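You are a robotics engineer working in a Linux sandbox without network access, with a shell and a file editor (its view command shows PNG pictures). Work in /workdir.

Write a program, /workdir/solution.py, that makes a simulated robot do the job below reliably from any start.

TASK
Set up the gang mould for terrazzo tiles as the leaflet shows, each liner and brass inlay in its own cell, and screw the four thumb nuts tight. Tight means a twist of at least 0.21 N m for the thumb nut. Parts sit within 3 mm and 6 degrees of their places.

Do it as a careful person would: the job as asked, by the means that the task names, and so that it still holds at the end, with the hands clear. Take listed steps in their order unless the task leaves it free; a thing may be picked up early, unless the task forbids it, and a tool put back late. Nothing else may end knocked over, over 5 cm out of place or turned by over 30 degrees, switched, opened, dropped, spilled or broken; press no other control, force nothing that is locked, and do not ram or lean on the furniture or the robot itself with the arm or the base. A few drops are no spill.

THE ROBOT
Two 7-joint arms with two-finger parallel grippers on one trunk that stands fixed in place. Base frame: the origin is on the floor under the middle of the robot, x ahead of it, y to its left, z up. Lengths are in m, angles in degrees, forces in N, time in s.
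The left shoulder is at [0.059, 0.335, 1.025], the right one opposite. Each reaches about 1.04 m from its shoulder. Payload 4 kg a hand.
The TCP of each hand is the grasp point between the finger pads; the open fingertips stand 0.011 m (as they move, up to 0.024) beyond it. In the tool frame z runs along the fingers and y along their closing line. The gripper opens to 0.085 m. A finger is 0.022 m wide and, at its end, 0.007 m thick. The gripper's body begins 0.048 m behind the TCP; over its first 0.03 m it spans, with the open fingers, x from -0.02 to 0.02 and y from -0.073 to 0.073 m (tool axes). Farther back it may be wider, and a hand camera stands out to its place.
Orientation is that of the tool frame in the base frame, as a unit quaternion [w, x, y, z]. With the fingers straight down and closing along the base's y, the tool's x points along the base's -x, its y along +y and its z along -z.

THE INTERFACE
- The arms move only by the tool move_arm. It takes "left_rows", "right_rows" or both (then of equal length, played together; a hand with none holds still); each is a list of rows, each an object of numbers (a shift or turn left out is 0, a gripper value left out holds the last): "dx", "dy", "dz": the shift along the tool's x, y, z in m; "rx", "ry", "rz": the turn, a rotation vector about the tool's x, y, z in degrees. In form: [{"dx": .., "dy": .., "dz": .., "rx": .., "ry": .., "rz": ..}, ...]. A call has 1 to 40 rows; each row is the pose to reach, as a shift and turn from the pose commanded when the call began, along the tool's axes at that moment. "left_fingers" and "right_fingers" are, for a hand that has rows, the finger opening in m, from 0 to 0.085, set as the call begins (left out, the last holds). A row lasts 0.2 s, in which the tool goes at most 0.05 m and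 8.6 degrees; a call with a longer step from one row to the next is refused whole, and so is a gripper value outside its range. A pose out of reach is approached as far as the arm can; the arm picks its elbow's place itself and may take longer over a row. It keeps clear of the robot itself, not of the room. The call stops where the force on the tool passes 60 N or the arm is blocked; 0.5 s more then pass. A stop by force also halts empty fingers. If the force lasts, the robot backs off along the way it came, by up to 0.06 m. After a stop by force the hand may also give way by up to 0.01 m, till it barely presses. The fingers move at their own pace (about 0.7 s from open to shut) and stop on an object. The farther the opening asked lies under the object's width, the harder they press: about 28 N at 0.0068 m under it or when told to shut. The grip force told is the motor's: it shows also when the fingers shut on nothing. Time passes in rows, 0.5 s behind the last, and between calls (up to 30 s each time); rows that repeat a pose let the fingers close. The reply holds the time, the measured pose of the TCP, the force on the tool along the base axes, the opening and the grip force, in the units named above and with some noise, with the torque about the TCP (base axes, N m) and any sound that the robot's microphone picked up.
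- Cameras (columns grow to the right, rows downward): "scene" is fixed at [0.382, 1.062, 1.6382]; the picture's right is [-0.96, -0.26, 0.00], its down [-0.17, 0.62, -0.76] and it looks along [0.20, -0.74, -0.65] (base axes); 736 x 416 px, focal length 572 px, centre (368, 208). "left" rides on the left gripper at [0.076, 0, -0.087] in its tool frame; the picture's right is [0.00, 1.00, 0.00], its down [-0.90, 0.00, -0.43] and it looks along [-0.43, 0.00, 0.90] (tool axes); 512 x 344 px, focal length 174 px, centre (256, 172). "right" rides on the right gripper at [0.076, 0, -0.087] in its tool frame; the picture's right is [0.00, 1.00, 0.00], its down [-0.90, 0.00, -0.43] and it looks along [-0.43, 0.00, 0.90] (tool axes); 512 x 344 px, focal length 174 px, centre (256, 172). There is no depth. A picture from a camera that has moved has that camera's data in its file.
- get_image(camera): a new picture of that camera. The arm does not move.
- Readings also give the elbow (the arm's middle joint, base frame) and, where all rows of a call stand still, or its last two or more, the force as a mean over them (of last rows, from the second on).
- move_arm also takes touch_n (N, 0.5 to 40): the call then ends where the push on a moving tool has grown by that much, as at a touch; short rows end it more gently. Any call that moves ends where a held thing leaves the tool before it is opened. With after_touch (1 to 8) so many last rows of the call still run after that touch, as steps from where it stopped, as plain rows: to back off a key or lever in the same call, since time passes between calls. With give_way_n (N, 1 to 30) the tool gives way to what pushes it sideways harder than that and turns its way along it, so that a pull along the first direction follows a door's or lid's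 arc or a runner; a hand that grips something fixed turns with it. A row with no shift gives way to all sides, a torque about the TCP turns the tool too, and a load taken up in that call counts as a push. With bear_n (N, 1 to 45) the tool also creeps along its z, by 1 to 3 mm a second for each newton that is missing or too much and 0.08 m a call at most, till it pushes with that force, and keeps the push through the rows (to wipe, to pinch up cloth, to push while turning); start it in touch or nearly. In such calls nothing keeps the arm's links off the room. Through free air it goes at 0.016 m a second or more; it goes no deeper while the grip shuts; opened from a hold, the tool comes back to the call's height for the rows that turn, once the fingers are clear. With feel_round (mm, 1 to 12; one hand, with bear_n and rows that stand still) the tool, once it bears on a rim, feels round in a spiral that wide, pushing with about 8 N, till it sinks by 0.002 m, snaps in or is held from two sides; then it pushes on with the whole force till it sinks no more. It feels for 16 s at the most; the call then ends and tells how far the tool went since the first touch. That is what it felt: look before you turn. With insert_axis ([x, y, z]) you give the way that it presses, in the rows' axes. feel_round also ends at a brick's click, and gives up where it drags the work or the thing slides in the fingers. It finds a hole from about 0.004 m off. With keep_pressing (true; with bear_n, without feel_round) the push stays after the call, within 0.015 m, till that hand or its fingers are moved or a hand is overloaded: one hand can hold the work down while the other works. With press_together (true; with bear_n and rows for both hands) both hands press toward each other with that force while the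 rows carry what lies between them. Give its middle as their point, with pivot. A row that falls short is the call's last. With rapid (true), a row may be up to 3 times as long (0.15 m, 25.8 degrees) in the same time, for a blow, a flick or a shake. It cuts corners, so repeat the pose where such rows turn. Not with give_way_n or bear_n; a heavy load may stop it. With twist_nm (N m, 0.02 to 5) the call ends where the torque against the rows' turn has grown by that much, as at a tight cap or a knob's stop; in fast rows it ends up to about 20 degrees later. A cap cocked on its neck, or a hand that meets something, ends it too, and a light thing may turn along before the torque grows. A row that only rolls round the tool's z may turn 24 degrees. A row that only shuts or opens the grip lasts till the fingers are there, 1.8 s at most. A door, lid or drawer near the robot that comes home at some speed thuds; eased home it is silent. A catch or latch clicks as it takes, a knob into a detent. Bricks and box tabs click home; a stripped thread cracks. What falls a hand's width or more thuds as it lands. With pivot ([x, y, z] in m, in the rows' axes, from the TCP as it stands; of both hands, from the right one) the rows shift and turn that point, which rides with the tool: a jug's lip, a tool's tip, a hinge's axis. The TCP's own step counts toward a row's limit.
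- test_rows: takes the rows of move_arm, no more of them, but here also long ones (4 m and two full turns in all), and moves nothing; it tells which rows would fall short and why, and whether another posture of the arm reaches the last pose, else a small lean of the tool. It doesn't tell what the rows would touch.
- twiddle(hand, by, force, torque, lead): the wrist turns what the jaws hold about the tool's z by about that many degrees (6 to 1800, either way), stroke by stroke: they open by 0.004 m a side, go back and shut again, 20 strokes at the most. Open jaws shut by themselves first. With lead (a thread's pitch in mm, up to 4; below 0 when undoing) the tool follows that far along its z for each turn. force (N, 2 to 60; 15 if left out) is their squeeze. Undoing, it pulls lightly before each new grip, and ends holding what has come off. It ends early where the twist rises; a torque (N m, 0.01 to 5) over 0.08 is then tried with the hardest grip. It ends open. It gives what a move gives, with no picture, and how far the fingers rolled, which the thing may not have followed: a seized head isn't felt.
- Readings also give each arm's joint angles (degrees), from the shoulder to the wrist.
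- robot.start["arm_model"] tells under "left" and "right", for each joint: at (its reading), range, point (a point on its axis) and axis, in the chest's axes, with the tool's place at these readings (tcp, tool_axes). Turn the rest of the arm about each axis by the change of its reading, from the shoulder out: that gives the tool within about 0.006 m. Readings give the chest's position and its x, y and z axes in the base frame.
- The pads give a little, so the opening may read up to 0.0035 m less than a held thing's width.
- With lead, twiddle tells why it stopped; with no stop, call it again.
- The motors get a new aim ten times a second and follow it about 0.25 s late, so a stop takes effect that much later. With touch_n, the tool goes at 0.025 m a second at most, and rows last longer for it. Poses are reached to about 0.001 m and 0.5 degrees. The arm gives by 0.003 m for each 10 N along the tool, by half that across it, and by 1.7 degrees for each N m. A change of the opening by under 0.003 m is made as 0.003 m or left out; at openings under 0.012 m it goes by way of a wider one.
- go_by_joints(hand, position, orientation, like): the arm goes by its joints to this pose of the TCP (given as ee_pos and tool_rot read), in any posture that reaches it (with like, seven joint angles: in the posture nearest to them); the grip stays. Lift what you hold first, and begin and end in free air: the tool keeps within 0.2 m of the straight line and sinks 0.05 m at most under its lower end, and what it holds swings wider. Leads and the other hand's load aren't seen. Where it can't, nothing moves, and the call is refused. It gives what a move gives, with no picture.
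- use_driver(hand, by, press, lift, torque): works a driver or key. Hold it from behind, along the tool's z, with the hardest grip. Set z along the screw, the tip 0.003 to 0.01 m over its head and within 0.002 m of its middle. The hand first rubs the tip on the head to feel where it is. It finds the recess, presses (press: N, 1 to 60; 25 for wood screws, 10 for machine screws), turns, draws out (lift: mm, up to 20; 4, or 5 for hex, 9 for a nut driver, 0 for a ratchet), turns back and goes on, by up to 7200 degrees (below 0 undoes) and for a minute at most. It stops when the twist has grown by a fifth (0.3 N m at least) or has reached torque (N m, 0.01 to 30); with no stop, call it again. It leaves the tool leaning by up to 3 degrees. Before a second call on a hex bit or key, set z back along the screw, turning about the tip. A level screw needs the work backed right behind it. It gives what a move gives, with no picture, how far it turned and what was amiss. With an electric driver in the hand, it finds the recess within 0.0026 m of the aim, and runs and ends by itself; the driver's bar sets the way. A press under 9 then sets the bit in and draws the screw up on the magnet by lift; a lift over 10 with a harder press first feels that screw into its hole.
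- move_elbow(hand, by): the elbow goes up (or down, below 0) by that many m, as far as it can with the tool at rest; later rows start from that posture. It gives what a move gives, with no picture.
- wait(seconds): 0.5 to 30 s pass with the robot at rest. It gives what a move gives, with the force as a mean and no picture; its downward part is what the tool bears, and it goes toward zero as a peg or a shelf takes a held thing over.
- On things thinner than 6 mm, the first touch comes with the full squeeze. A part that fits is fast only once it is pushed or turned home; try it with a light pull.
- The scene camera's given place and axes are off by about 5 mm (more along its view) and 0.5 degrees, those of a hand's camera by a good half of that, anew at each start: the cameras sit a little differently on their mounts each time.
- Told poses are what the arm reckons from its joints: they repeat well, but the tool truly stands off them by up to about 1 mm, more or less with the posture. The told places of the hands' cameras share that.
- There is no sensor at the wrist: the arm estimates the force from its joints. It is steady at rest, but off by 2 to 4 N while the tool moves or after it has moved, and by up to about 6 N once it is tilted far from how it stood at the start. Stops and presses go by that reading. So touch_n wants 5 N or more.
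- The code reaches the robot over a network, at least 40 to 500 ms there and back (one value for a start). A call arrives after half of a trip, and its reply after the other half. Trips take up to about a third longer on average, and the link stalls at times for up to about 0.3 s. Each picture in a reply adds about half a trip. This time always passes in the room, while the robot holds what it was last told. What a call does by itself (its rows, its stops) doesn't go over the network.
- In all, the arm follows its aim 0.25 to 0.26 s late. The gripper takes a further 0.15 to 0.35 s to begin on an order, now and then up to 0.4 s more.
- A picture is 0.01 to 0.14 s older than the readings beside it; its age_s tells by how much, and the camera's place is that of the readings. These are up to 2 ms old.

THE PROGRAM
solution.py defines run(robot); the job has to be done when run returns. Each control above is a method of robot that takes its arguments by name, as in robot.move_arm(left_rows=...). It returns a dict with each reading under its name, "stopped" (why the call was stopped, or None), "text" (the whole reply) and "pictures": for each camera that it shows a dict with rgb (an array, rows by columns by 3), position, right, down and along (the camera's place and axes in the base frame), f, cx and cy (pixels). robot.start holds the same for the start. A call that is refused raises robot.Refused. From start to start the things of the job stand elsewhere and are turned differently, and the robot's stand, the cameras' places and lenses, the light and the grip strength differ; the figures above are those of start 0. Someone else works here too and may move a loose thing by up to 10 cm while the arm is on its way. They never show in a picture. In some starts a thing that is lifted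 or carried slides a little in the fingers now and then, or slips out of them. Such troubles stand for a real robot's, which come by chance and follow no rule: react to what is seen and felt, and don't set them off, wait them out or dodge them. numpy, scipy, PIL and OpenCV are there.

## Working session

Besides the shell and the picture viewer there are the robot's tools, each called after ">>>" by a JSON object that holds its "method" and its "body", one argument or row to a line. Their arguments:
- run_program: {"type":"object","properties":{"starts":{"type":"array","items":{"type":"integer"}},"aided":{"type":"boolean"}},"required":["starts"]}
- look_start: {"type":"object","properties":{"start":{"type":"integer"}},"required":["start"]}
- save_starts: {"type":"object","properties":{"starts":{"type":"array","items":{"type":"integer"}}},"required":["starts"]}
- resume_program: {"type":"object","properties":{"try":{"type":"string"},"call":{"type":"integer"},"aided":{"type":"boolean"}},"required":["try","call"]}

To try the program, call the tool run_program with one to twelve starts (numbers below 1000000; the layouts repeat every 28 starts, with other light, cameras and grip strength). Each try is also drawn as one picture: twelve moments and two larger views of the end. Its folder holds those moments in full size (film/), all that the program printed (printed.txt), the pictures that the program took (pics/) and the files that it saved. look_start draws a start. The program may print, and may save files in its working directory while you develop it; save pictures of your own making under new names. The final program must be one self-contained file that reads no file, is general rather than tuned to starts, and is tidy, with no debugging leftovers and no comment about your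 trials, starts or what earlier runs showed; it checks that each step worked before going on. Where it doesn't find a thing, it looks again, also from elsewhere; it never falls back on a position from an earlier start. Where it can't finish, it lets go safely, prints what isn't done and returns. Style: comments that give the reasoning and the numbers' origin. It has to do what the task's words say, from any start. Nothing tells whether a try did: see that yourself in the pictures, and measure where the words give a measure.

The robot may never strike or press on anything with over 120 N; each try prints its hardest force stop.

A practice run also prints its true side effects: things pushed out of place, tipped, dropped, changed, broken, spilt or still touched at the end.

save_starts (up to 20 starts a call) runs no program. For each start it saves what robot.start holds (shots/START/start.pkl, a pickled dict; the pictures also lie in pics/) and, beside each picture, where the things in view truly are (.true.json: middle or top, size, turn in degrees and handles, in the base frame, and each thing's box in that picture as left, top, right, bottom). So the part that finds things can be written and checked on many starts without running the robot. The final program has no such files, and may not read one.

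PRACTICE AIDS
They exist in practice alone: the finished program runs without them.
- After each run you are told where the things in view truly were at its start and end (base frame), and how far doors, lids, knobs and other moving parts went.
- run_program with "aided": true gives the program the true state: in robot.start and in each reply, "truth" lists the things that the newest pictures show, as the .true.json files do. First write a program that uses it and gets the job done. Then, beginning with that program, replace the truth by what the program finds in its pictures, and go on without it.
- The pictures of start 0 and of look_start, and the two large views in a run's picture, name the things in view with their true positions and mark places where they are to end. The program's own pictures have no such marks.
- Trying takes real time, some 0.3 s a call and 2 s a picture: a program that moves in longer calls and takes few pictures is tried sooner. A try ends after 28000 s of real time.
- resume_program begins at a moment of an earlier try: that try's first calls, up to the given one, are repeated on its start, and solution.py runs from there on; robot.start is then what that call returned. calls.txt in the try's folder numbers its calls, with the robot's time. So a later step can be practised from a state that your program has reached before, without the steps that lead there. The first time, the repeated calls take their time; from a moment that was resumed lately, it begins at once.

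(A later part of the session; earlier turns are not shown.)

```bash
cd /workdir && cat src/50_plan.py src/55_seats.py
```

```text
# ---------------------------------------------------------------------------
# Planning: which hand takes a part, how, and whether it has to set it down on the way
# ---------------------------------------------------------------------------

@functools.cache
def hand_points(opening):
    """Points on the hand at an opening in whole mm, closest on the fingers."""
    points = np.concatenate([wire(solid, solid.radius / 6) for solid in hand_at(opening).solids])
    return points[points[:, 2] > -0.26]


def form_grips(name, width, y, low, high, floors):
    faces = {"round": 12, "square": 2, "hexagon": 3}[name]
    return [(0, y, face * 180 / faces, width, low, high, floors) for face in range(faces)]


def grips_of(kind):
    """Pairs of faces to grip: place, closing direction, width, foot, top, fingertip heights (mm)."""
    if kind is SIDES:
        return [(x, 0, 90, BAR[1], 0, SIDE, (5, 12)) for x in (0, -15, 15, -28, 28)]
    if kind is STRAPS:
        return [(x, 0, 90, BAR[1], 0, STRAP, (-1.5, 1)) for x in (0, -12, 12)]
    if kind is DIVIDERS:
        return [(0, 0, 90, 7.8, 0, 41, (20, 30)), (0, 0, 0, 34, 27, 41, (29.5,))]
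    if kind is NUTS:   # each pad on two teeth
        return [(0, 0, angle, 30, HUB, NUT, (3.5,)) for angle in range(15, 180, 30)]
    if kind in INLAYS.values():
        return form_grips(kind.name.split()[0], kind.size[0] / MM, 0, 0, INLAY, (4, 10))
    # A liner. Fingers hardly fit between two of them, so there it is held by its boss.
    grips = [(0, y, 0, 48.3, 0, LINER, (1.3, 3.5)) for y in (12, 0, -12)]
    grips += [(x, 0, 90, 68.3, 0, LINER, (1.3, 3.5)) for x in (0, -11, 11)]
    if kind.colour in FORMS:
        grips += form_grips(FORMS[kind.colour], BOSSES[kind.colour], BOSS_Y, LINER, BOSS, (LINER + 0.4,))
    return grips


def pivots_of(kind):
    """The pairs of faces about which a part can be turned over; the last figure is half their length."""
    if kind is DIVIDERS:   # high on its ends, so that the fingertips clear the bench when it stands
        return [(0, 0, 0, 78.8, 10, 27, 3.9)]
    if kind is NUTS:
        return [(0, 0, 75, 30, HUB, NUT, 5)]
    if kind in INLAYS.values():   # a hexagon on its side is taken by two corners
        return [(0, 0, 90, kind.size[1] / MM, 0, INLAY, 15 if kind.period == 90 else 5)]
    if kind in LINERS.values():
        return [(0, 0, 0, 48.3, 0, LINER, 34), (0, 0, 90, 68.3, 0, LINER, 24)]
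    return []


class Grasps:
    """All ways to hold a kind of part: tool poses in its frame, widths and costs.

    The hand may lean about its closing line, which keeps the pads flat on the part
    and draws the wrist back toward the shoulder; most of the mould is out of reach
    of an upright hand. A lean above zero puts the camera on the upper side. Leaning
    one way to take a toppled part and the other way to leave it gives it a quarter turn.
    """

    POINTS = np.array(list(itertools.product(np.arange(-10.5, 11), np.arange(0.5, PAD[1]))))   # of a pad

    def __init__(self, kind, toppled):
        self.kind, self.found = kind, []
        for x, y, closing, width, foot, top, floors in grips_of(kind):
            frame = flat(x * MM, y * MM, (foot + top) / 2 * MM, closing)
            # A leaning part is placed too poorly for the low boss to be a safe hold.
            extra = (x / 22) ** 2 + 4 * (toppled and foot == LINER)
            for lean, floor in itertools.product(range(-30, 51, 5), floors):
                self.add(frame, width, (np.inf, (top - foot) / 2), lean, floor - (foot + top) / 2, 0, extra)
        for x, roll in itertools.product((0, -15, 15, -28, 28), (-90, 90) * (toppled and kind is SIDES)):
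            # A side on its back or front is taken by its top and foot, and only by their upper part.
            frame = shift(x * MM, 0, SIDE / 2 * MM) @ turn(X, roll) @ turn(Z, 90)
            for lean in range(-20, 31, 10):
                self.add(frame, SIDE, (np.inf, BAR[1] / 2), lean, 2, 0, (x / 22) ** 2)
        for pivot, quarter in itertools.product(pivots_of(kind) * toppled, range(4)):
            x, y, closing, width, foot, top, half = pivot
            frame = flat(x * MM, y * MM, (foot + top) / 2 * MM, closing) @ turn(X, 90 * quarter)
            face = np.roll([half, (top - foot) / 2], quarter)
            ground = apply(inv(frame), kind.corners)[:, 2].min() / MM
            floors = {max(ground + 1, face[1] - depth) for depth in (6, 11, 18)}
            for lean, floor, aside in itertools.product(range(-40, 66, 5), floors, (0, -3, 3)):
                self.add(frame, width, face, lean, floor, aside, 0.2 * abs(aside))
        self.tools, self.widths, self.costs, self.corners = map(np.array, zip(*self.found))

    def add(self, frame, width, face, lean, floor, aside, extra):
        """A grasp on two faces of this half length and height, which lie across the frame's x."""
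        sin, cos = np.sin(lean * DEG), np.cos(lean * DEG)
        tip = floor + PAD[0] / 2 * abs(sin)
        along, up = self.POINTS @ (-cos, sin), tip + self.POINTS @ (sin, cos)
        along = along[np.abs(up) < face[1]]
        # The patch in which pad and part touch is centred on the faces.
        offset = aside - along.sum() / max(len(along), 1)
        area = (np.abs(along + offset) < face[0]).sum()
        if area < 30:
            return
        ahead, cost = tip_ahead(width * MM), (lean / (25 if lean > 0 else 14)) ** 2 + 100 / area + extra
        local = shift(offset * MM, 0, tip * MM) @ turn(Y, lean) @ DOWN @ shift(z=-ahead)
        # For a quick check: the corners of the fingertips and of the camera, which meet things first.
        corners = np.r_[prism(rectangle(PAD[0], width + 7), ahead / MM, ahead / MM)[::2], [(106, 0, -76)]] * MM
        for flip in (-90, 90):
            tool = frame @ turn(Z, flip) @ local
            points = apply(tool, hand_points(round(width + 4)))
            if min(solid.gap(points).min() for solid in self.kind.shape.solids) > 0.5 * MM:
                self.found.append((tool, width * MM, cost, apply(tool, corners)))


grasps_of = functools.cache(Grasps)


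def strain(hand, tools, rise, spare=4):
    """The cost of tool poses for an arm that must also get `rise` above them; inf if it can't.

    A plan keeps some mm and degrees to spare, for what a closer look will change.
    """
    stretch, joints = posture(hand, tools)
    stretch = np.maximum(stretch, posture(hand, raised(tools, rise))[0])
    bend, roll, pitch, spin = np.moveaxis(np.abs(joints[..., 3:]), -1, 0)
    able = (stretch < REACH - spare * MM) & (tools[..., 2, 2] < -0.4)
    able &= np.max([bend - 140, roll - 114, 14 - pitch, pitch - 114, spin - 164], 0) < -spare
    cost = (np.maximum(stretch - 0.70, 0) / 0.03) ** 2 + (np.maximum(spin - 120, 0) / 50) ** 2
    return np.where(able, cost + (np.maximum(35 - pitch, 0) / 20) ** 2, np.inf)


def way_in(tool):
    """The direction from which the hand comes to a part: from above, in the plane of its pads."""
    return unit(Z - tool[:3, 1] * tool[2, 1])


def crowding(room, tool, width):
    """The cost of the fingers' nearness to other things, and the play that suits them best."""
    if room.gaps(apply(tool, hand_points(round(width / MM)))).min() < 0.6 * MM:
        return np.inf, 0.0
    choice = 0.0, 0.0
    for play in (6 * MM, 4 * MM, 2.5 * MM, 1.6 * MM):   # on each side of the part
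        if play <= choice[0]:
            break
        points = apply(tool, hand_points(round(min(width + 2 * play, OPEN) / MM)))
        points = points[points[:, 2] < TABLE + 0.15]
        # Heights are better known than places, so the check starts a little way up.
        track = points + np.array([3, 9, 16, 25, 36, 50])[:, None, None] * MM * way_in(tool)
        choice = max(choice, (min(play, room.gaps(track).min()), play))
    return ((1.8 * MM / choice[0]) ** 2 if choice[0] > 0.9 * MM else np.inf), choice[1]


class Site:
    """Poses of a part, with the cost of each grasp there (hand by pose by grasp).

    The full check for collisions is slow, so it is made only for entries that look best.
    """

    def __init__(self, grasps, poses, room, rise=0.03):
        self.grasps, self.poses, self.room = grasps, np.array(poses), room
        self.costs, self.plays = np.full((2, len(poses), len(grasps.tools)), np.inf), {}
        for i, pose in enumerate(self.poses):
            tools = pose @ grasps.tools
            some = np.flatnonzero(tools[:, 2, 2] < 0)
            some = some[room.gaps(apply(pose, grasps.corners[some])).min(1) > 0] if len(some) else some
            for hand in (0, 1) if len(some) else ():
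                self.costs[hand, i, some] = strain(HANDS[hand], tools[some], rise)

    def settled(self, pose, grasp):
        """True if this entry's cost is final already; it is made so otherwise."""
        if (pose, grasp) in self.plays:
            return True
        cost, self.plays[pose, grasp] = crowding(self.room, self.tool(pose, grasp), self.grasps.widths[grasp])
        self.costs[:, pose, grasp] += cost
        return False

    def tool(self, pose, grasp):
        return self.poses[pose] @ self.grasps.tools[grasp]


class Carry:
    """One planned pick and place; a pose that isn't given is the best one for the grasp."""

    def __init__(self, hand, grasp, source, goal, start=None, end=None):
        start, end = (site.costs[hand, :, grasp].argmin() if pose is None else pose
                      for site, pose in ((source, start), (goal, end)))
        self.hand, self.grip, self.width = HANDS[hand], source.grasps.tools[grasp], source.grasps.widths[grasp]
        self.origin, self.target = source.poses[start], goal.poses[end]
        self.sound = source.settled(start, grasp) and goal.settled(end, grasp)
        self.play = source.plays[start, grasp]
        self.cost = source.costs[hand, start, grasp] + goal.costs[hand, end, grasp] + source.grasps.costs[grasp]
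        if self.sound:
            ends = [raised(tool, 0.05) for tool in (source.tool(start, grasp), goal.tool(end, grasp))]
            if not passable(self.hand, path(self.hand, *ends)):
                goal.costs[hand, end, grasp], self.sound = np.inf, False


def cheapest(costs):
    return np.unravel_index(costs.argmin(), costs.shape)


def plan_direct(source, goal):
    for _ in range(4000):
        total = source.costs.min(1) + goal.costs.min(1, initial=np.inf) + source.grasps.costs
        if not np.isfinite(total.min()):
            break
        carry = Carry(*cheapest(total), source, goal)
        if carry.sound:
            return carry
    return None


def plan_relay(source, spots, goal):
    """The first leg of the best way by one of the spots, and the cost of both legs."""
    for _ in range(1000):
        first, second = (spots.costs + (site.costs.min(1, initial=np.inf) + site.grasps.costs)[:, None]
                         for site in (source, goal))
        total = first.min((0, 2)) + second.min((0, 2))
        if not np.isfinite(total).any():
            break
        spot = total.argmin()
        there = Carry(*cheapest(first[:, spot]), source, spots, end=spot)
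        on = Carry(*cheapest(second[:, spot]), spots, goal, start=spot)
        if there.sound and on.sound:
            return there, total[spot]
    return None, np.inf


def free_spots(kind, room, base):
    """Poses at which a part would stand flat and clear: on the bench, a board, the rack or the base."""
    long = kind.size[0] > 0.1
    outline = rectangle(*kind.size[:2]) if long else polygon(np.hypot(*kind.size[:2]) / 2, 4, first=45) * 1.1
    shares = np.linspace(-1, 1, 40 if long else 9)
    patch = np.array([(*(outline.max(0) * (u, v)), 0) for u in shares for v in (-1, -0.5, 0, 0.5, 1)])
    grid = np.array(list(itertools.product(np.arange(-0.36, 0.37, 0.02), np.arange(-0.18, 0.13, 0.01))))
    spots = []
    for level, yaw in itertools.product((BOARD, TABLE, base[2, 3] + PLATE * MM, LEVELS[2]), (0, 90) if long else (0,)):
        places = apply(levelled(base), np.c_[grid, np.zeros(len(grid))]) * (1, 1, 0) + level * Z
        points = places[:, None] + apply(turn(Z, yaw_of(base) + yaw), patch)
        gaps = room.gaps(points)
        borne = (gaps < 0.5 * MM).reshape(len(grid), len(shares), -1).all(2)
        # A bar need only be borne somewhere toward each end.
        firm = borne[:, :15].any(1) & borne[:, -15:].any(1) if long else borne.all(1)
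        firm &= (gaps.min(1) > -0.5 * MM) & (points[..., 0].min(1) > FRONT + 0.02)
        finds = []
        for i in np.flatnonzero(firm):
            space = room.gaps(points[i] + np.array([[3 * Z], [12 * Z]]) * MM).min(1).sum()
            finds += [(space + 0.01 * borne[i].mean(), places[i])] * bool(space > 10 * MM)
        for _, place in sorted(finds, key=lambda find: -round(find[0], 4)):
            if all(np.linalg.norm(place - spot[:3, 3]) > 0.05 for spot in spots):
                spots.append(flat(*place, yaw_of(base) + yaw))
    spots.sort(key=lambda spot: np.linalg.norm(spot[:2, 3] - base[:2, 3] + (0.05, 0)))
    return [spot @ turn(Z, yaw) for spot in spots[:16] for yaw in range(0, 360, 180 if long else 30)]


def alike(kind, pose):
    """The poses in which a part looks the same as in this one."""
    return [pose @ turn(Z, yaw) for yaw in range(0, 360, kind.period or 15)]


def with_first_turn(kind, costs, axis):
    """A nut is turned in by a tooth before the hand lets go, and its targets lie a tooth apart."""
    return np.maximum(costs, np.roll(costs, 1, axis)) if kind is NUTS else costs


def plan_righting(thing, seat, spots, room):
    """The next carry that stands a toppled part up on a free spot, or turns it half way there."""
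    kind, grasps = thing.kind, grasps_of(thing.kind, True)
    # The part has to be taken from the spot again, if possible straight to the seat.
    again = Site(seat.grasps, spots, room).costs + seat.grasps.costs
    onward = (again + np.minimum(seat.costs.min(1), 10)[:, None]).min((0, 2))[:, None]
    source, goal = Site(grasps, alike(kind, thing.pose), room), Site(grasps, spots, room)
    goal.costs += onward
    direct = plan_direct(source, goal)
    if direct:
        return direct
    if kind is SIDES:   # no hand spans its length: it is left on an edge, past the balance, to sink upright
        tipped = [rested(kind, spot @ turn(X, roll), spot[2, 3]) for spot in spots for roll in (-33, 33)]
        goal = Site(grasps, tipped, room)
        goal.costs += onward.repeat(2, 0)
        return plan_direct(source, goal)
    spin = {DIVIDERS: 90, NUTS: 15}.get(kind, 0)
    on_edge = [rested(kind, spot @ turn(Y, 90) @ turn(Z, spin + flip) @ shift(*-kind.middle), spot[2, 3])
               for spot in spots[:120] for flip in (0, 180)]
    return plan_relay(source, Site(grasps, on_edge, room), goal)[0]


def plan_carry(thing, targets, rise, room, base):
    """The next carry for a part, whether it ends at a target, and the cost of the whole way."""
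    extra = 2.0   # what setting a part down and taking it anew is worth
    grasps = grasps_of(thing.kind, False)
    source, goal = Site(grasps, [thing.pose], room), Site(grasps, targets, room, rise)
    goal.costs = with_first_turn(thing.kind, goal.costs, 1)
    if askew(thing.pose):   # from a level place it is taken more exactly
        righting = plan_righting(thing, goal, free_spots(thing.kind, room, base), room)
        if righting:
            return righting, False, righting.cost + 5 * extra
    direct = plan_direct(source, goal)
    cost = direct.cost if direct else np.inf
    if cost > extra + 3:
        relay, both = plan_relay(source, Site(grasps, free_spots(thing.kind, room, base), room), goal)
        if both + extra < cost:
            return relay, False, both + extra
    return direct, True, cost


def plan_landing(kind, hand, start, grip, width, targets, rise, room):
    """The best target for a part that is in the hand already, and the fingers' play there."""
    tools = np.array(targets) @ grip
    costs, finds = with_first_turn(kind, strain(hand, tools, rise, 0), 0), []
    for i in np.argsort(costs)[:np.isfinite(costs).sum()]:
        cost, play = crowding(room, tools[i], width)
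        if passable(hand, path(hand, start, raised(tools[i], 0.05))):   # a tight place is left to the touch
            finds.append((-min(cost, 50) - costs[i] - apart(start, tools[i])[1] / 90, targets[i], max(play, 0.0016)))
    return best(finds)[1:] if finds else None


def plan_strokes(place, room):
    """How to turn a nut: hand, tool pose (in the nut's frame) as a stroke begins, and its angle.

    A stroke takes in whole teeth. The far nuts need a lean toward the shoulder, which turns
    away with the stroke, so their strokes are shorter.
    """
    step, strokes = 10, (120, 90, 60, 30)
    site = Site(grasps_of(NUTS, False), [place @ turn(Z, -angle) for angle in range(0, 360, step)], room)
    for _ in range(300):
        worst = np.maximum.accumulate([np.roll(site.costs, -i, 1) for i in range(strokes[0] // step + 1)])
        total = np.array([worst[angle // step] + 300 / angle for angle in strokes]) + 3 * site.grasps.costs
        stroke, hand, first, grasp = cheapest(total)
        if not np.isfinite(total.min()):
            break
        poses = (first + np.arange(strokes[stroke] // step + 1)) % len(site.poses)
        if all([site.settled(pose, grasp) for pose in poses]):
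            if passable(HANDS[hand], [site.tool(pose, grasp) for pose in poses]):
                return HANDS[hand], inv(place) @ site.tool(first, grasp), strokes[stroke]
            site.costs[hand, first, grasp] = np.inf
    return None


# ---------------------------------------------------------------------------
# The leaflet: where each part goes, in the order of its steps
# ---------------------------------------------------------------------------

class Seat:
    """A place in the mould.

    `entry` is how far above it a part first meets what guides it, and `rest` how far above
    it the hand may have to leave the part.
    """

    def __init__(self, name, kind, x, y, z, yaw, entry, rest=0.0, on=None):
        self.name, self.kind, self.on = name, kind, on
        self.local, self.entry, self.rest = flat(x * MM, y * MM, z * MM, yaw), entry * MM, rest * MM
        self.thing = None   # the part that sits here
        self.turned, self.tight = 0.0, False   # of a nut: degrees so far, and whether it has met the torque

    @property
    def done(self):
        return self.tight if self.kind is NUTS else self.thing is not None


def leaflet():
    """The seats, step by step, in the base's frame (an inlay's in its liner's)."""
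    lines = {"pin side": STUDS[-1][1], "plain side": STUDS[0][1]}
    liners = {colour: Seat(colour + " liner", LINERS[colour], cell * PITCH, 0, PLATE, 0, PIN_TOP - PLATE)
              for colour, cell in CELLS.items()}
    return [
        [Seat("slotted side, " + name, SIDES, 0, y, PLATE, 180 * (y > 0), STUD_TOP - PLATE)
         for name, y in lines.items()],
        # Green has no boss to hold it by, so it comes first, while it has no neighbours.
        [liners[colour] for colour in ("green", "red", "blue", "yellow")],
        [Seat(kind.name, kind, 0, BOSS_Y, LINER, 0, BOSS - LINER, on=liners[colour])
         for colour, kind in INLAYS.items()],
        [Seat(f"divider {slot + 3}", DIVIDERS, slot * PITCH, 0, PLATE, 90, SIDE) for slot in range(-2, 3)],
        # A strap is so thin that the fingertips may land on the side before it does.
        [Seat("strap, " + name, STRAPS, 0, y, PLATE + SIDE, 0, STUD_TOP - PLATE - SIDE, 2.2)
         for name, y in lines.items()],
        # A nut sinks by 1.7 mm over the stud's tapered end; from there on it has to be turned.
        [Seat(f"thumb nut {i + 1}", NUTS, x, y, TOP, 0, STUD_TOP - TOP, STUD_TOP - TOP - 1.7)
         for i, (x, y) in enumerate(STUDS)],
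    ]


def working_place(base, room):
    """Where to slide the base so that the hands reach its far side best.

    It stays within 43 mm and 12 degrees of where it was, and 4 mm off other things.
    """
    rim = np.array([(*point, 0) for point in np.linspace(
        rectangle(*BASE.size[:2]), np.roll(rectangle(*BASE.size[:2]), 1, 0), 30).reshape(-1, 2)])
    rim = np.r_[rim + 5 * MM * Z, rim + PLATE * MM * Z]
    moves = [step for step in itertools.product(range(-42, 1, 2), range(-40, 41, 8), range(-12, 13, 2))
             if np.hypot(*step[:2]) < 43]
    poses = np.array([[shift(x * MM * share, y * MM * share) @ base @ turn(Z, yaw * share)
                       for share in (0.5, 1)] for x, y, yaw in moves])
    points = np.einsum("nsij,pj->nspi", poses[..., :3, :3], rim) + poses[..., None, :3, 3]
    least = min(4 * MM, room.gaps(apply(base, rim)).min())
    poses = poses[room.gaps(points).min((1, 2)) >= least, 1]
    far = np.sign(base[0, 1])
    seats = poses @ flat(0, far * STUDS[-1][1] * MM, PLATE * MM, 0)
    site = Site(grasps_of(SIDES, False), seats, room, 0.05)
    cost = np.minimum((site.costs + site.grasps.costs).min((0, 2)), 100 + 1000 * seats[:, 0, 3])
    way = np.array([apart(base, pose) for pose in poses])
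    return poses[(cost + (way[:, 0] / 0.08) ** 2 + (way[:, 1] / 20) ** 2).argmin()]
```

```bash
cd /workdir && cat src/60_bench.py src/80_run.py; cat final.py mk.sh dev/full.py dev/rec.py dev/drop.py
```

```text
# ---------------------------------------------------------------------------
# What lies on the bench
# ---------------------------------------------------------------------------

# Kinds of one colour and size are looked for together, and the large ones first.
LARGE = [[BASE], [SIDES], [STRAPS], *([kind] for kind in LINERS.values()), [DIVIDERS]]
SMALL = [list(INLAYS.values()), [NUTS]]
PARTS = list(itertools.chain(*LARGE, *SMALL))[1:]


class Trouble(Exception):
    """A step did not go as it should."""


@functools.lru_cache(2)
def mould_with(seats):
    """The base and the parts in these seats as one body."""
    shape = Shape().join(BASE.shape, np.eye(4))
    for seat in seats:
        shape.join(seat.kind.shape, seat.on.local @ seat.local if seat.on else seat.local)
    return Kind("mould", shape, BASE.colour, 1, 360)


class Bench:
    """The things that have been found, and the leaflet's seats."""

    def __init__(self):
        self.things, self.steps = [], leaflet()
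        self.seats = [seat for step in self.steps for seat in step]
        self.trails = {}     # by colour: where missing parts were last known to be
        self.begun = False   # once parts have been handled, they may have fallen

    def all_of(self, *kinds):
        return [thing for thing in self.things if thing.kind in kinds]

    def missing(self, kinds):
        return [kind for kind in kinds for _ in range(kind.count - len(self.all_of(kind)))]

    def loose(self, *kinds):
        return [thing for thing in self.all_of(*kinds) if all(seat.thing is not thing for seat in self.seats)]

    @property
    def parts(self):
        return [thing for thing in self.things if thing.kind.colour != "wood"]

    @property
    def base(self):
        return self.all_of(BASE)[0]

    @property
    def area(self):
        """Where to look for parts. The bench ends 0.6 m beside the base; the floor has their colours too."""
        area = BENCH.copy()
        for base in self.all_of(BASE):
            area[:, 1] = area[:, 1].clip(base.pose[1, 3] - 0.58, base.pose[1, 3] + 0.58)
        return area

    def place_of(self, seat):
        return (seat.on.thing if seat.on else self.base).pose @ seat.local

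    def room(self, without=None):
        return Room([thing for thing in self.things if thing is not without])

    def around(self, pose, *without, reach=0.1):
        """The parts that may hide one at this pose from a camera."""
        return [(thing.kind.shape, thing.pose) for thing in self.parts if thing not in without
                and np.linalg.norm(thing.middle - pose[:3, 3]) < reach + thing.kind.size[0] / 2]

    def forget(self, thing, origin=None):
        """Count a part as missing: it is near where it was thought to be, or on its way there."""
        way = np.linspace(thing.middle if origin is None else origin[:3, 3], thing.middle, 20)
        self.trails.setdefault(thing.kind.colour, []).extend(way)
        self.things.remove(thing)
        for seat in self.seats:
            if seat.thing is thing:
                seat.thing, seat.turned = None, 0.0

    def find(self, kinds, views):
        """Look in the pictures for the parts of these kinds that are not yet known."""
        missing, finds = self.missing(kinds), []
        if missing:
            room = self.room() if self.all_of(TRAY) else None   # of no use without the boards
            taken = [(thing.kind, thing.pose) for thing in self.parts]
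            for guess in guesses(missing[0], views, self.area, len(missing) + 4, taken):
                finds += [(*identify(kind, guess, views, self.around(guess), room), kind)
                          for kind in dict.fromkeys(missing)]
        self.accept(finds, FOUND, False)

    def accept(self, finds, least, examined):
        """Take the best finds above a merit for true, unless they are known parts over again."""
        for score, pose, kind in sorted(finds, key=lambda find: -find[0]):
            if score > least and self.missing([kind]):
                if (Room(self.parts).gaps(apply(pose, kind.body) + 2 * MM * Z) < 0).mean() < 0.15:
                    self.things.append(Thing(kind, pose, examined or upright(pose) and not self.begun))
                    note("found", kind.name, pose)

    def find_boards(self, views):
        """Each board is looked for under what it carries at the start."""
        for board, kinds in ((RACK, [STRAPS, SIDES]), (LINER_TRAY, LINERS.values()), (TRAY, [DIVIDERS])):
            load = np.array([thing.middle for thing in self.all_of(*kinds)])
            if len(load) and self.missing([board]):
                beside = [point for base in self.all_of(BASE) for point in apply(base.pose, BASE.corners[:8:2])]
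                self.things.append(Thing(board, find_board(board, load, beside, views)))
                self.things += [Thing(CRADLE, thing.pose) for thing in self.all_of(*kinds) if board is TRAY]

    def find_all(self, views):
        """Check the known parts and look for all others, as they would lie if nothing had fallen."""
        built = any(seat.thing for seat in self.seats)
        if built:
            self.refit_mould(views, widely=True)
        for thing in self.loose(*PARTS, *[BASE] * (not built)):
            kind, near = thing.kind, best_views(thing.kind, thing.pose, views, 1)
            others, room, score = self.around(thing.pose, thing), self.room(thing), 0.0
            if near:
                score, thing.pose = follow_up(kind, thing.pose, near[0], others, room)
            if score < CLEARLY:
                note("gone", kind.name, score)
                self.forget(thing)
        for group in LARGE:
            self.find(group, views)
        self.find_boards(views)
        for group in SMALL:
            self.find(group, views)

    def strays(self, kind, views):
        """Points at which a missing part may lie: where its colour shows, and where it was last."""
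        trail = self.trails.get(kind.colour) or [thing.middle for thing in self.all_of(TRAY, BASE)]
        points = traces(kind, [Evidence(view, kind.colour, self.things) for view in views], self.area, trail, 3)
        note("traces", kind.name, *np.round(points, 3))
        if kind.colour in self.trails and all(np.linalg.norm(point - trail[-1]) > 0.04 for point in points):
            points.append(trail[-1])
        return points

    def examine(self, kind, point, views):
        """Merit, pose and kind of the missing part that best fits pictures from all round a point."""
        if np.linalg.norm(point - self.base.middle) < 0.2 and kind is not BASE:
            self.refit_mould(views)
        evidence, room = [Evidence(view, kind.colour, self.things) for view in views], self.room()
        reach = kind.size.max() / 4 + 0.02
        point = (traces(kind, evidence, np.array([point[:2] - reach, point[:2] + reach]), [point], 1) + [point])[0]
        others, finds = self.around(shift(*point)), []
        for rival in dict.fromkeys(self.missing(kind.rivals)):
            score, pose = locate(rival, point, evidence, others, room)
            guess = flat(*apply(pose, rival.middle)[:2], BOARD, yaw_of(pose))
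            finds += [(score, pose, rival), (*identify(rival, guess, views, others, room), rival)]
            for seat in self.seats:
                if seat.kind is rival and not seat.thing and (not seat.on or seat.on.thing):
                    place = raised(self.place_of(seat), seat.rest * (rival is NUTS))
                    if np.linalg.norm(place[:3, 3] - point) < reach:
                        fit = fit_shape(rival.shape, place, views, spread(1, 1, 0.5, 0.3, 0.3, 2), others)
                        finds.append((HABIT * merit(rival, fit, views, others), fit.pose, rival))
        note("examined", kind.name, *[find[0] for find in finds], best(finds)[1])
        score, pose, kind = best(finds)
        # The folds of the cloth at the back can pass for a grey part.
        return score * (0.7 if pose[0, 3] > 0.885 else 1.0), room.lay(kind, pose), kind

    def confirm(self, thing, view):
        """Take a close look at a loose part; False if it is, or lies, other than was thought."""
        kind, was = thing.kind, thing.pose
        others, room = self.around(was, thing), self.room(thing)
        finds = [(*follow_up(kind, was, view, others, room), kind)]
        finds += [(*identify(rival, was, [view], others, room), rival) for rival in kind.rivals
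                  if not askew(was) and (self.loose(rival) or self.missing([rival]))]
        note("confirm", kind.name, *[find[0] for find in finds], inv(was) @ best(finds)[1])
        score, pose, seen = best(finds)
        if score < FOUND:
            raise Trouble(f"the {kind.name} is not where it was")
        for other in self.loose(seen) if seen is not kind else ():
            other.kind = kind
        thing.kind, thing.pose = seen, min(alike(seen, pose), key=lambda pose: apart(was, pose)[1])
        thing.sure = upright(pose) == upright(was)
        return seen is kind and max(apart(was, thing.pose) / np.array([4 * MM, 6])) < 1

    def move_mould(self, pose):
        """Give the base a new pose; what has been built on it goes along."""
        change, self.base.pose = pose @ inv(self.base.pose), pose
        for seat in self.seats:
            if seat.thing:
                seat.thing.pose = change @ seat.thing.pose

    def refit_mould(self, views, widely=False):
        """Fit the base with all that is built on it, but for the nuts, whose teeth may stand anyhow."""
        seats = tuple(seat for seat in self.seats if seat.thing and seat.kind is not NUTS)
        mould, was = mould_with(seats), self.base.pose
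        others = self.around(was, self.base, *[seat.thing for seat in seats], reach=0.2)
        views, starts = best_views(mould, was, views, 3), [was]
        if widely:
            turned = [was @ turn(Z, yaw) for yaw in np.arange(-24, 25, 1.5)]
            starts += sweep(mould, turned, lattice(X, Y, (105, 105), 3), views, others)[:3]
        starts = [was] + [sweep(mould, [start], lattice(X, Y), views, others)[0] for start in starts]
        fits = [fit_shape(mould.shape, start, views, spread(3, 3, 0.1, 0.03, 0.03, 2), others)
                for start in starts]
        support, fit = best([(fit.support * (HABIT if fit is fits[0] else 1), fit) for fit in fits])
        note("mould", *[fit.support for fit in fits], round(fit.length), inv(was) @ fit.pose)
        if support < 0.22:   # under half of what a true fit has
            raise Trouble("the mould is not where it was")
        self.move_mould(flat(*fit.pose[:2, 3], TABLE, yaw_of(fit.pose)))

    def adopt(self, seat):
        """Count a loose part as seated if it has come to lie in this seat, or a nut on its stud."""
        for thing in self.loose(seat.kind):
            rise = np.clip(thing.pose[2, 3] - self.place_of(seat)[2, 3], 0, seat.rest * (seat.kind is NUTS))
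            for pose in alike(seat.kind, raised(self.place_of(seat), rise)):
                distance, angle = apart(pose, thing.pose)
                if distance < 3 * MM and (angle < 8 or seat.kind is NUTS and not askew(thing.pose)):
                    seat.thing, thing.pose = thing, pose
                    seat.turned = THREAD * (1 - rise / seat.rest) if seat.kind is NUTS else 0.0
        return seat.thing

    def seated(self, seat, views, play):
        """Fit the part in a seat within the given play; gives its merit and its offset."""
        thing, others = seat.thing, self.around(seat.thing.pose, seat.thing)
        fit = fit_shape(thing.kind.shape, thing.pose, views, play, others)
        score = merit(thing.kind, fit, views, others)
        note("seated", seat.name, score, fit.support, round(fit.length), inv(thing.pose) @ fit.pose)
        return score, inv(thing.pose) @ fit.pose


def run(robot):
    job = Job(robot)
    try:
        job.work()
    except Trouble as trouble:
        print("Giving up:", trouble)
    finally:
        job.finish()
    undone = [seat.name for seat in job.bench.seats if not seat.done]
    print("Not done: " + "; ".join(undone) if undone else "The mould is set up and its four nuts are tight.")
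# builds the final solution.py from src, without the development hooks
import glob,re,ast
s=''.join(open(f).read() for f in sorted(glob.glob('/workdir/src/*.py')))
s=s.replace('def note(*words):\n    pass\n\n\n','')
s=''.join(l for l in s.splitlines(True) if not re.match(r'\s+(note|state|dump)\(',l))
s=s.replace('        if not self.bench.things:\n            self.persist(self.begin)\n            self.persist(self.slide_base)\n','        self.persist(self.begin)\n        self.persist(self.slide_base)\n')
s=s.replace('for number in range(max(int(THREAD','for _ in range(max(int(THREAD')
ast.parse(s); open('/workdir/solution.py','w').write(s); print(len(s.splitlines()),'lines')
cd /workdir; cat src/*.py dev/rec.py "$@" > solution.py; python3 -c "import ast;ast.parse(open('solution.py').read())"
def run(robot):
    job=devjob(robot)
    try: job.work()
    except Trouble as e: print('GIVE UP',e)
    except Exception:
        import traceback; traceback.print_exc(file=sys.stdout)
    job.finish()
    summary(job)


import pickle, time, os, sys, builtins
EVENTS=[]
def print(*a):
    t=' '.join(map(str,a)); EVENTS.append(t); log('!!',t)
def log(*a):
    with open('trace.txt','a') as f: builtins.print(*a,file=f)
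def summary(job):
    builtins.print('seats',sum(bool(s.thing) for s in job.bench.seats),'tight',sum(s.tight for s in job.bench.seats),'calls',job.robot.n,'cpu',round(time.process_time()))
    for e in EVENTS[-12:]: builtins.print(e[:150])
class Spy:
    """counts calls, logs pictures"""
    def __init__(s,robot): s.r=robot; s.start=robot.start; s.Refused=robot.Refused; s.n=0; s.last=None
    def __getattr__(s,k):
        f=getattr(s.r,k)
        def g(**kw):
            s.n+=1
            try: s.last=f(**kw)
            except s.Refused as e: print('REFUSED',k,e); raise
            with open('replies.txt','a') as h: builtins.print('#',s.n,k,{a:(b if not a.endswith('rows') else (len(b),[round(x*(1000 if i<3 else 1),1) for i,x in enumerate(b[-1].values())])) for a,b in kw.items()},'\n',s.last.get('text'),file=h)
            return s.last
        return g
_look=Arm.look
TAG=['']; JOB=[]
def look(self,tag=None):
    pic=self.robot.get_image(camera=self.hand)
    picture=pic["pictures"][self.hand]
    small={k:v for k,v in picture.items() if k!='rgb'}; small['png']=cv2.imencode('.png',np.ascontiguousarray(picture['rgb']))[1]
    with open('log.pkl','ab') as f: pickle.dump(dict(things=[(t.kind.name,t.pose) for t in JOB[0].bench.things] if JOB else [],tag=tag or TAG[0],held=(JOB[0].hold.thing.kind.name,JOB[0].hold.grip,JOB[0].hold.doubt is not Hold.PUSHED) if JOB and JOB[0].hold else None,cam=self.hand,pic=small,mount=self.lens.mount.copy(),wood=self.lens.wood,opening=self.opening,truth=pic.get('truth'),t=self.readings['time_s'],J=self.joints,aim=self.aim,n=getattr(self.robot,'n',0)),f)
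    log('  [look',self.hand[0],self.robot.n,']')
    return View(picture, self.lens, self.opening)
Arm.look=look
np.set_printoptions(suppress=True,linewidth=200)
def pp(T): return f"[{T[0,3]*1000:.1f} {T[1,3]*1000:.1f} {T[2,3]*1000:.1f}] yaw {yaw_of(T):.1f} tilt {tilt_of(T):.1f}"
def ps(T):
    s=to_step(T); return str(np.round(np.r_[s[:3]*1000,s[3:]/DEG],2))
def state(a,tag=''):
    e=to_step(a.pose@inv(a.aim)); log(tag,a.hand[0],np.round(a.pose[:3,3]*1000,1),'e',np.round((a.pose[:3,3]-a.aim[:3,3])*1000,1),np.round(e[3:]/DEG,2),'F',np.round(a.force,1),'Tq',a.readings[a.hand+'_ft_torque'],'w',round(a.opening*1000,1),a.readings[a.hand+'_gripper_force'],'t',a.readings['time_s'],(a.readings['stopped'] or '')[:70].replace('stopped in row','').replace('the force on the tool changed by as much as was','TOUCH'),[v for k,v in a.readings.items() if 'sound' in k or 'hear' in k] or '')
def note(*w):
    log(' ',*[(pp(x) if np.linalg.norm(x[:3,3])>.2 else ps(x)) if isinstance(x,np.ndarray) and x.shape==(4,4) else (round(float(x),2) if isinstance(x,(float,np.floating)) else x) for x in w])
ALLK={k.name:k for k in [BASE,SIDES,STRAPS,DIVIDERS,NUTS,TRAY,LINER_TRAY,RACK,CRADLE,*LINERS.values(),*INLAYS.values()]}
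def dump(job,name):
    b=job.bench
    d=dict(things=[(t.kind.name,t.pose) for t in b.things],seats=[b.things.index(s.thing) if s.thing else None for s in b.seats],
           arms={h:(a.aim,a.doubt,a.lens.mount,a.lens.wood) for h,a in job.arms.items()},readings={k:v for k,v in job.readings.items() if k not in('pictures','truth')},n=job.robot.n,nuts=[(s.turned,s.tight) for s in b.seats])
    pickle.dump(d,open(f'ck_{name}.pkl','wb')); log('== checkpoint',name,'call',job.robot.n,'t',job.readings['time_s'],'cpu',round(time.process_time()))
def restore(job,f):
    d=pickle.load(open(f,'rb')); b=job.bench
    b.things=[Thing(ALLK[n],p) for n,p in d['things']]
    for s,i in zip(b.seats,d['seats']): s.thing=None if i is None else b.things[i]
    for t in [b.base]+[s.thing for s in b.seats if s.thing]: t.pose=levelled(t.pose)
    for h,a in job.arms.items(): a.aim,a.doubt,a.lens.mount,a.lens.wood=d['arms'][h]
    job.readings.update(d['readings']); job.robot.n=d['n']
    for s,n in zip(b.seats,d.get('nuts',[])): s.turned,s.tight=n
def devjob(robot,f=None):
    r=Spy(robot); st=r.start
    if f: r.start=dict(pickle.load(open(f,'rb'))['readings'])
    job=Job(r); JOB.append(job)
    if f: restore(job,f)
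    return job
def autock(robot,pat='*'):
    import glob
    def d(f):
        r=pickle.load(open(f,'rb'))['readings']; s=robot.start
        return sum(np.abs(np.array(r[k])-s[k]).sum() for k in ('left_joint angles','right_joint angles'))+abs(r['time_s']-s['time_s'])*.02
    f=min(glob.glob(f'/workdir/runs/{pat}/ck_*.pkl'),key=d); log('resuming',f,d(f)); builtins.print('resuming',f,round(d(f),2)); return f
RNG=np.random.default_rng(0); WANT=[False]; TRUTH=[]
_travel=Job.travel
def travel(self,arm,goal,fingers=None):
    if self.hold and self.hold.arm is arm and WANT[0] and apart(arm.aim,goal)[0]>.05:
        WANT[0]=False; load=self.hold.load
        start,end=(within_reach(arm.hand,aloft(t,load)) for t in (arm.aim,goal))
        across=[aloft(p,load,SAFE-.003) for p in path(arm.hand,start,end)]
        check(arm.play(path(arm.hand,arm.aim,start,.02)))
        k=int(RNG.integers(len(across)))
        if k: check(arm.play(across[:k]))
        arm.play((across[k:]+[end]*3)[:3],self.hold.width+.012); arm.play([arm.aim],0.0,free=False)
        raise Trouble('TEST DROP of %s at %d/%d'%(self.hold.thing.kind.name,k,len(across)))
    _travel(self,arm,goal,fingers)
Job.travel=travel
_examine=Bench.examine
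def examine(self,kind,point,views):
    r=_examine(self,kind,point,views)
    T=[t for t in JOB[0].robot.last.get('truth') or [] if kind.name.split()[-1] in t['name']]
    p=apply(r[1],r[2].middle)
    t=min(T,key=lambda t:np.linalg.norm(p-t['centre']),default=None)
    log('!!   ex',JOB[0].robot.n,r[2].name,round(r[0],2),(p*1000).round(),'tilt %.0f'%tilt_of(r[1]),'true',t and (t['name'][:3],((t['centre']-p)*1000).round().tolist(),t['tilt']))
    return r
Bench.examine=examine
def run(robot):
    global RNG
    RNG=np.random.default_rng(int(robot.start['left_ee_pos'][0]*1e4)+SEED)
    job=devjob(robot)
    try:
        job.persist(job.begin); job.persist(job.slide_base); dump(job,'base')
        for i,seat in enumerate(job.bench.seats):
            if seat.on and not seat.on.thing: continue
            WANT[0]=RNG.random()<PROB.get(seat.kind.name.split()[-1],0)
            for attempt in range(4):
                try:
                    if attempt: job.free_hands(); job.survey()
                    if not job.bench.loose(seat.kind) and attempt>1: break
                    if not job.bench.adopt(seat): job.fill(seat)
                    break
                except (Trouble,robot.Refused) as e: print(f"{job.readings['time_s']:.0f} s #{job.robot.n}:",e)
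            dump(job,i)
            if not seat.thing:
                print('GAVE UP',seat.name); job.free_hands()
                if not job.bench.loose(seat.kind): seat.kind.count-=1
    except Exception:
        import traceback; traceback.print_exc(file=sys.stdout)
    job.finish()
    builtins.print('seats',sum(bool(s.thing) for s in job.bench.seats),'cpu',round(time.process_time()),[e for e in EVENTS if 'GAVE' in e])
```

```bash
cd /workdir && sed -n 1,300p src/70_job.py
```

```text
# ---------------------------------------------------------------------------
# The job
# ---------------------------------------------------------------------------

SAFE = TABLE + 0.074   # nothing on the bench is as high: the mould with its nuts comes to 68 mm
# Lines along the bench from which to look: distance ahead and twist of the hand. Each further
# one looks from another side, behind what hid a part before.
SCANS = [(0.67, 90), (0.61, 0), (0.69, 170)]
TWIST = 0.35           # N m: the 0.21 asked for, and what the reading can be off by while the hand turns


def note(*words):
    pass


def check(stopped):
    if stopped:
        raise Trouble(stopped)


def aloft(tool, load=(), level=SAFE):
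    """A tool pose, raised till the hand and its load (points in its frame) clear everything."""
    points = np.r_[hand_points(0), hand_points(85), np.reshape(load, (-1, 3))]
    return raised(tool, max(level - apply(tool, points)[:, 2].min(), 0.0))


def parking_place(hand, twist):
    return tool_pose((0.5, 0.52 * SIGN[hand], 0.95), twist * SIGN[hand])


def viewpoints(hand, point):
    """Three tool poses that point at a place, with the camera a third of the way round it each time."""
    outward = unit((point - shoulder(hand)) * (1, 1, 0))
    for twist in np.arctan2(outward[1], outward[0]) / DEG + np.array([60, 180, 300]) * SIGN[hand]:
        for lean in range(0, 41, 5):   # no more than the reach demands
            tool = shift(*point) @ turn(np.cross(outward, Z), lean) @ tool_pose((0, 0, 0), twist)
            tool = aloft(tool @ shift(z=(SAFE - point[2]) / tool[2, 2]))
            if posture(hand, tool)[0] < REACH:
                break
        yield within_reach(hand, tool)


class Hold:
    """A part in a hand. `grip` is the tool's pose in the part's frame."""

    # How far the part may be from where it is thought to be, about the pads: level along them,
    # across them and upward. Pictures tell its distance poorly, so what has happened to it matters.
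    TAKEN = spread(2, 0.3, 0.15, 0.3, 0.15, 0.4)     # it still stands on a known level
    CARRIED = spread(0.4, 0.2, 2.5, 0.2, 0.7, 0.3)   # it may have slid down
    PUSHED = spread(1.3, 0.3, 1.5, 0.3, 2, 0.4)

    def __init__(self, arm, thing, grip, width):
        self.arm, self.thing, self.grip, self.width = arm, thing, grip, width
        self.origin = thing.pose
        self.doubt = self.TAKEN if upright(thing.pose) else self.PUSHED

    @property
    def load(self):
        return apply(inv(self.grip), self.thing.kind.corners)

    @property
    def lost(self):
        return self.arm.opening < self.width - 4 * MM   # the pads give by 3.5 mm at most

    def refit(self, view):
        """See how the part sits now: it can slide along the pads and turn about their closing line."""
        kind, pose, doubt = self.thing.kind, view.tool @ inv(self.grip), self.doubt
        pads = view.tool @ shift(z=tip_ahead(self.width) - 5 * MM)
        pads = pads @ turn(Y, np.arctan2(pads[2, 0], pads[2, 2]) / DEG)
        axes, most = inv(pose) @ pads, 4 * doubt
        tilts = int(most[4] / DEG / 3)
        turned = [pads @ turn(Y, 3 * step) @ inv(axes) for step in range(-tilts, tilts + 1)]
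        turned += [pose @ turn(Z, angle) for angle in range(5, 30, 5) if kind is NUTS]   # it can roll
        offsets = lattice(pads[:3, 0], pads[:3, 2], most[[0, 2]] / MM // 1.5 * 1.5)
        carried, finds = doubt is self.CARRIED, []
        for first in [pose] + sweep(kind, turned, offsets[offsets[:, 2] < MM] if carried else offsets, [view], ())[:2]:
            start = pose @ turn(Z, yaw_of(inv(pose) @ first) * (kind is NUTS))
            # Nothing slides upward by itself, and a slide of under 1.5 mm is not told from none.
            for loose in (doubt, doubt * (1, 1, 0.1, 1, 1, 1)):
                fit = fit_shape(kind.shape, start, [view], loose, (), (2, 1.5), axes, first)
                step = to_step(inv(pads) @ fit.pose @ axes)
                if not carried or step[2] < -1.5 * MM:
                    break
            # By confirmed length: a pose that hides its doubtful edges must not gain by that.
            finds.append((fit.support * fit.length * np.exp(-((step / doubt)[::2] ** 2).sum() / 15), fit))
        fit = best(finds)[1]
        note("held", *[s / max(fit.length, 1) for s, _ in finds], merit(kind, fit, [view], ()), inv(pads) @ fit.pose @ axes)
        if merit(kind, fit, [view], ()) < FOUND / 3:
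            raise Trouble(f"the {kind.name} is not seen in the fingers")
        self.thing.pose, self.grip, self.doubt = fit.pose, inv(fit.pose) @ view.tool, self.CARRIED


class Job:
    def __init__(self, robot):
        self.robot, self.readings = robot, dict(robot.start)
        self.arms = {hand: Arm(robot, hand, self.readings) for hand in HANDS}
        self.bench, self.hold = Bench(), None

    # -- Getting about ------------------------------------------------------

    def travel(self, arm, goal, fingers=None):
        """Up, across and down to the goal; the way down ends at a touch."""
        load = self.hold.load if self.hold and self.hold.arm is arm else ()
        start, end = (within_reach(arm.hand, aloft(tool, load)) for tool in (arm.aim, goal))
        across = [aloft(pose, load, SAFE - 0.003) for pose in path(arm.hand, start, end)]
        if apart(arm.aim, start)[0] > 3 * MM:
            check(arm.play(path(arm.hand, arm.aim, start, 0.02)))
        # The elbow drifts sideways over many moves, and the wrist's joints with it.
        drifted = np.abs(arm.joints - posture(arm.hand, arm.aim)[1]).max() > 25
        if not len(load) and (drifted or not passable(arm.hand, [start] + across)):
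            arm.move(raised(start, 0.05))   # as far as it gets
            if not arm.swing(raised(end, 0.05)) and arm.swing(parking_place(arm.hand, 180)):
                arm.swing(raised(end, 0.05))
            across = path(arm.hand, arm.aim, end)
        check(arm.play(across + [end], fingers))
        if apart(end, goal)[0] > MM:
            check(arm.move(goal, pace=0.005, touch_n=12))

    def park(self, arm):
        """Out of the other arm's way and clear of the bench."""
        place = parking_place(arm.hand, 150)
        if apart(arm.aim, place)[0] > 0.02:
            try:
                self.travel(arm, place)
            except Trouble:
                arm.swing(place)

    def use(self, hand):
        self.park(self.arms[HANDS[hand == "left"]])
        return self.arms[hand]

    # -- Looking ------------------------------------------------------------

    def scan(self, hand, ahead, twist):
        """One hand looks along its half of the bench, in pictures that overlap by half."""
        arm, views = self.use(hand), []
        for y in np.arange(0.6, -0.01, -0.12):
            tool = tool_pose((ahead, y * SIGN[hand], 0.873), twist * SIGN[hand])
            self.travel(arm, within_reach(hand, tool), OPEN)
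            views.append(arm.look())
        if arm.lens.wood is None:
            arm.lens.learn_wood(views[1:])
            fit_mount(views)
        return views

    def look_round(self, point):
        """Pictures of a place from three sides."""
        arm, views = self.use(HANDS[int(point[1] < 0)]), []
        for tool in viewpoints(arm.hand, point):
            self.travel(arm, tool, OPEN)
            views.append(arm.look())
        return views

    def search(self, kind, points):
        """Look all round these points for missing parts. A weak find waits till all have been seen."""
        bench, finds = self.bench, []
        for point in points:
            if bench.missing([kind]):
                finds.append(bench.examine(kind, point, self.look_round(point)))
                bench.accept(finds, 1.5 * CLEARLY, True)
        bench.accept(finds, CLEARLY, True)

    def make_sure(self, *kinds):
        for thing in self.bench.loose(*kinds):
            if not thing.sure:
                self.bench.forget(thing)
                self.search(thing.kind, [thing.middle])

    def survey(self):
        """Check the known parts and look for all others, from new sides while any is missing."""
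        bench, views = self.bench, []
        for ahead, twist in SCANS:
            views += [view for hand in HANDS for view in self.scan(hand, ahead, twist)]
            bench.find_all(views)
            if bench.missing([BASE]):
                continue
            self.make_sure(*PARTS)
            for kind in dict.fromkeys(bench.missing(PARTS)):
                if bench.missing([kind]):
                    self.search(kind, bench.strays(kind, views))
            if not bench.missing(PARTS):
                return bench.trails.clear()
            note("missing", *[kind.name for kind in bench.missing(PARTS)])
        if bench.missing([BASE]):
            raise Trouble("the base is not to be found")

    # -- The base -----------------------------------------------------------

    def slide_base(self):
        """Both hands take the two near studs and slide the base to where they reach all of it."""
        base = self.bench.base
        goal = working_place(base.pose, self.bench.room(base))
        note("slide", base.pose, goal)
        if max(apart(base.pose, goal) / np.array([4 * MM, 2])) < 1:
            return
        studs = np.array([(x, y, STUD_TOP - 16) for x, y in STUDS]) * MM
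        near = studs[np.argsort(apply(base.pose, studs)[:, 0])[:2]]
        near = near[np.argsort(-apply(base.pose, near)[:, 1])]
        grips = {}
        for hand, stud in zip(HANDS, near):
            # Cameras and wrists outward, so that the hands have room side by side.
            twist = -90 * SIGN[hand] + wrap(yaw_of(base.pose) - 90, 180)
            options = [inv(base.pose) @ tool_pose(apply(base.pose, stud), twist, lean * Y)
                       @ shift(z=-tip_ahead(0.0)) for lean in range(0, -26, -5)]
            able = np.isfinite(strain(hand, base.pose @ options, 0.04) + strain(hand, goal @ options, 0.04))
            grips[hand] = options[able.argmax() if able.any() else -1]
        self.park(self.arms["left"])
        for hand in HANDS[::-1]:
            arm = self.arms[hand]
            self.travel(arm, aloft(base.pose @ grips[hand]), 0.03)
            self.bench.refit_mould([arm.look()])
            check(arm.move(base.pose @ grips[hand], pace=0.005, touch_n=10))
        # The two cameras differ a little about the base's place; each hand stays where it is.
        grips = {hand: inv(base.pose) @ arm.aim for hand, arm in self.arms.items()}
        self.together(grips, [base.pose], 0.0)
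        if min(arm.opening for arm in self.arms.values()) < 3 * MM:
            raise Trouble("a hand has missed its stud")
        step = to_step(inv(base.pose) @ goal)
        count = int(apart(base.pose, goal)[0] / 0.003 + apart(base.pose, goal)[1]) + 1
        self.together(grips, [base.pose @ from_step(step * min(i / count, 1)) for i in range(1, count + 3)])
        self.bench.move_mould(goal)
        self.together(grips, [goal], 0.03)
        for arm in self.arms.values():
            check(arm.move(within_reach(arm.hand, aloft(arm.aim)), pace=0.02))
        self.bench.refit_mould([self.arms["left"].look()])

    def together(self, grips, poses, fingers=None):
        """Move both hands with the base through its poses."""
        options = {hand + "_rows": arm.rows([pose @ grips[hand] for pose in poses])
                   for hand, arm in self.arms.items()}
        if fingers is not None:
            options.update({hand + "_fingers": fingers for hand in HANDS})
        stopped = self.arms["left"].note(self.robot.move_arm(**options))
        for hand, arm in self.arms.items():
            arm.resync(None if stopped else poses[-1] @ grips[hand])
        check(stopped)

    # -- Picking and placing ------------------------------------------------

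    def take(self, thing, carry, insist):
        """Grip a part as planned; False if a close look at it calls for a new plan first."""
        arm, kind = self.use(carry.hand), thing.kind

        def above():
            tool = thing.pose @ carry.grip
            way = way_in(tool)
            return within_reach(arm.hand, shift(*way / way[2] * (aloft(tool)[2, 3] - tool[2, 3])) @ tool)

        thing.pose, self.bench.begun = carry.origin, True
        self.travel(arm, above(), OPEN)
        if not self.bench.confirm(thing, arm.look()) and not (insist and thing.kind is kind and thing.sure):
            return False
        tool, thing.sure = thing.pose @ carry.grip, not askew(thing.pose)   # a failed grip may tip it
        check(arm.move(above(), fingers=carry.width + 2 * carry.play))
        stopped = arm.move(shift(*way_in(tool) * 0.025) @ tool, tool, pace=0.005, touch_n=10)
        if arm.is_off(tool):   # the fingertips may just touch down
            raise Trouble(stopped or "the hand did not get to the " + kind.name)
        # Closing centres the part between the pads and squares it to them.
        miss = to_step(inv(tool) @ arm.pose) * (1, 0, 1, 0, 1, 0)
        arm.play([arm.aim], 0.0, free=False)
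        state(arm, "gripped %.1f" % (carry.width * 1000))
        if not -0.004 < arm.opening - carry.width < 0.002:
            raise Trouble("the fingers did not close on the " + kind.name)
        self.hold = Hold(arm, thing, carry.grip @ from_step(miss), carry.width)
        self.hold.refit(arm.look())
        check(arm.move(shift(*way_in(tool) * 0.012) @ arm.aim, pace=0.004))
        return True

    def line_up(self, targets, height):
        """Bring the held part above the best of the targets, and see how it sits in the fingers.

        Returns the target, the fingers' play there and the last picture.
        """
        hold, arm = self.hold, self.hold.arm
        for _ in range(3):
            landing = plan_landing(hold.thing.kind, arm.hand, aloft(arm.aim, hold.load), hold.grip, hold.width,
                                   targets, height, self.bench.room(hold.thing))
            if not landing:
                raise Trouble(f"the {hold.thing.kind.name} can't be set in as it is held")
            goal = raised(landing[0], height) @ hold.grip
            if apart(arm.aim, goal)[0] > 0.02:
                self.travel(arm, goal)
            else:
                check(arm.move(raised(goal, 0.005), goal, pace=0.005, touch_n=12))
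            view = arm.look()
            if hold.lost:
                raise Trouble(f"the {hold.thing.kind.name} has slipped out")
            hold.refit(view)
            if max(apart(goal, raised(landing[0], height) @ hold.grip) / np.array([3 * MM, 2])) < 1:
                break
        return (*landing, view)

    def release(self, play):
        arm, width, self.hold = self.hold.arm, self.hold.width, None
        arm.play([arm.aim], width + 2 * min(play, 0.004), free=False)
        free = shift(*way_in(arm.aim) * 0.028) @ arm.aim
        check(arm.move(free, within_reach(arm.hand, aloft(free)), pace=0.015))
```

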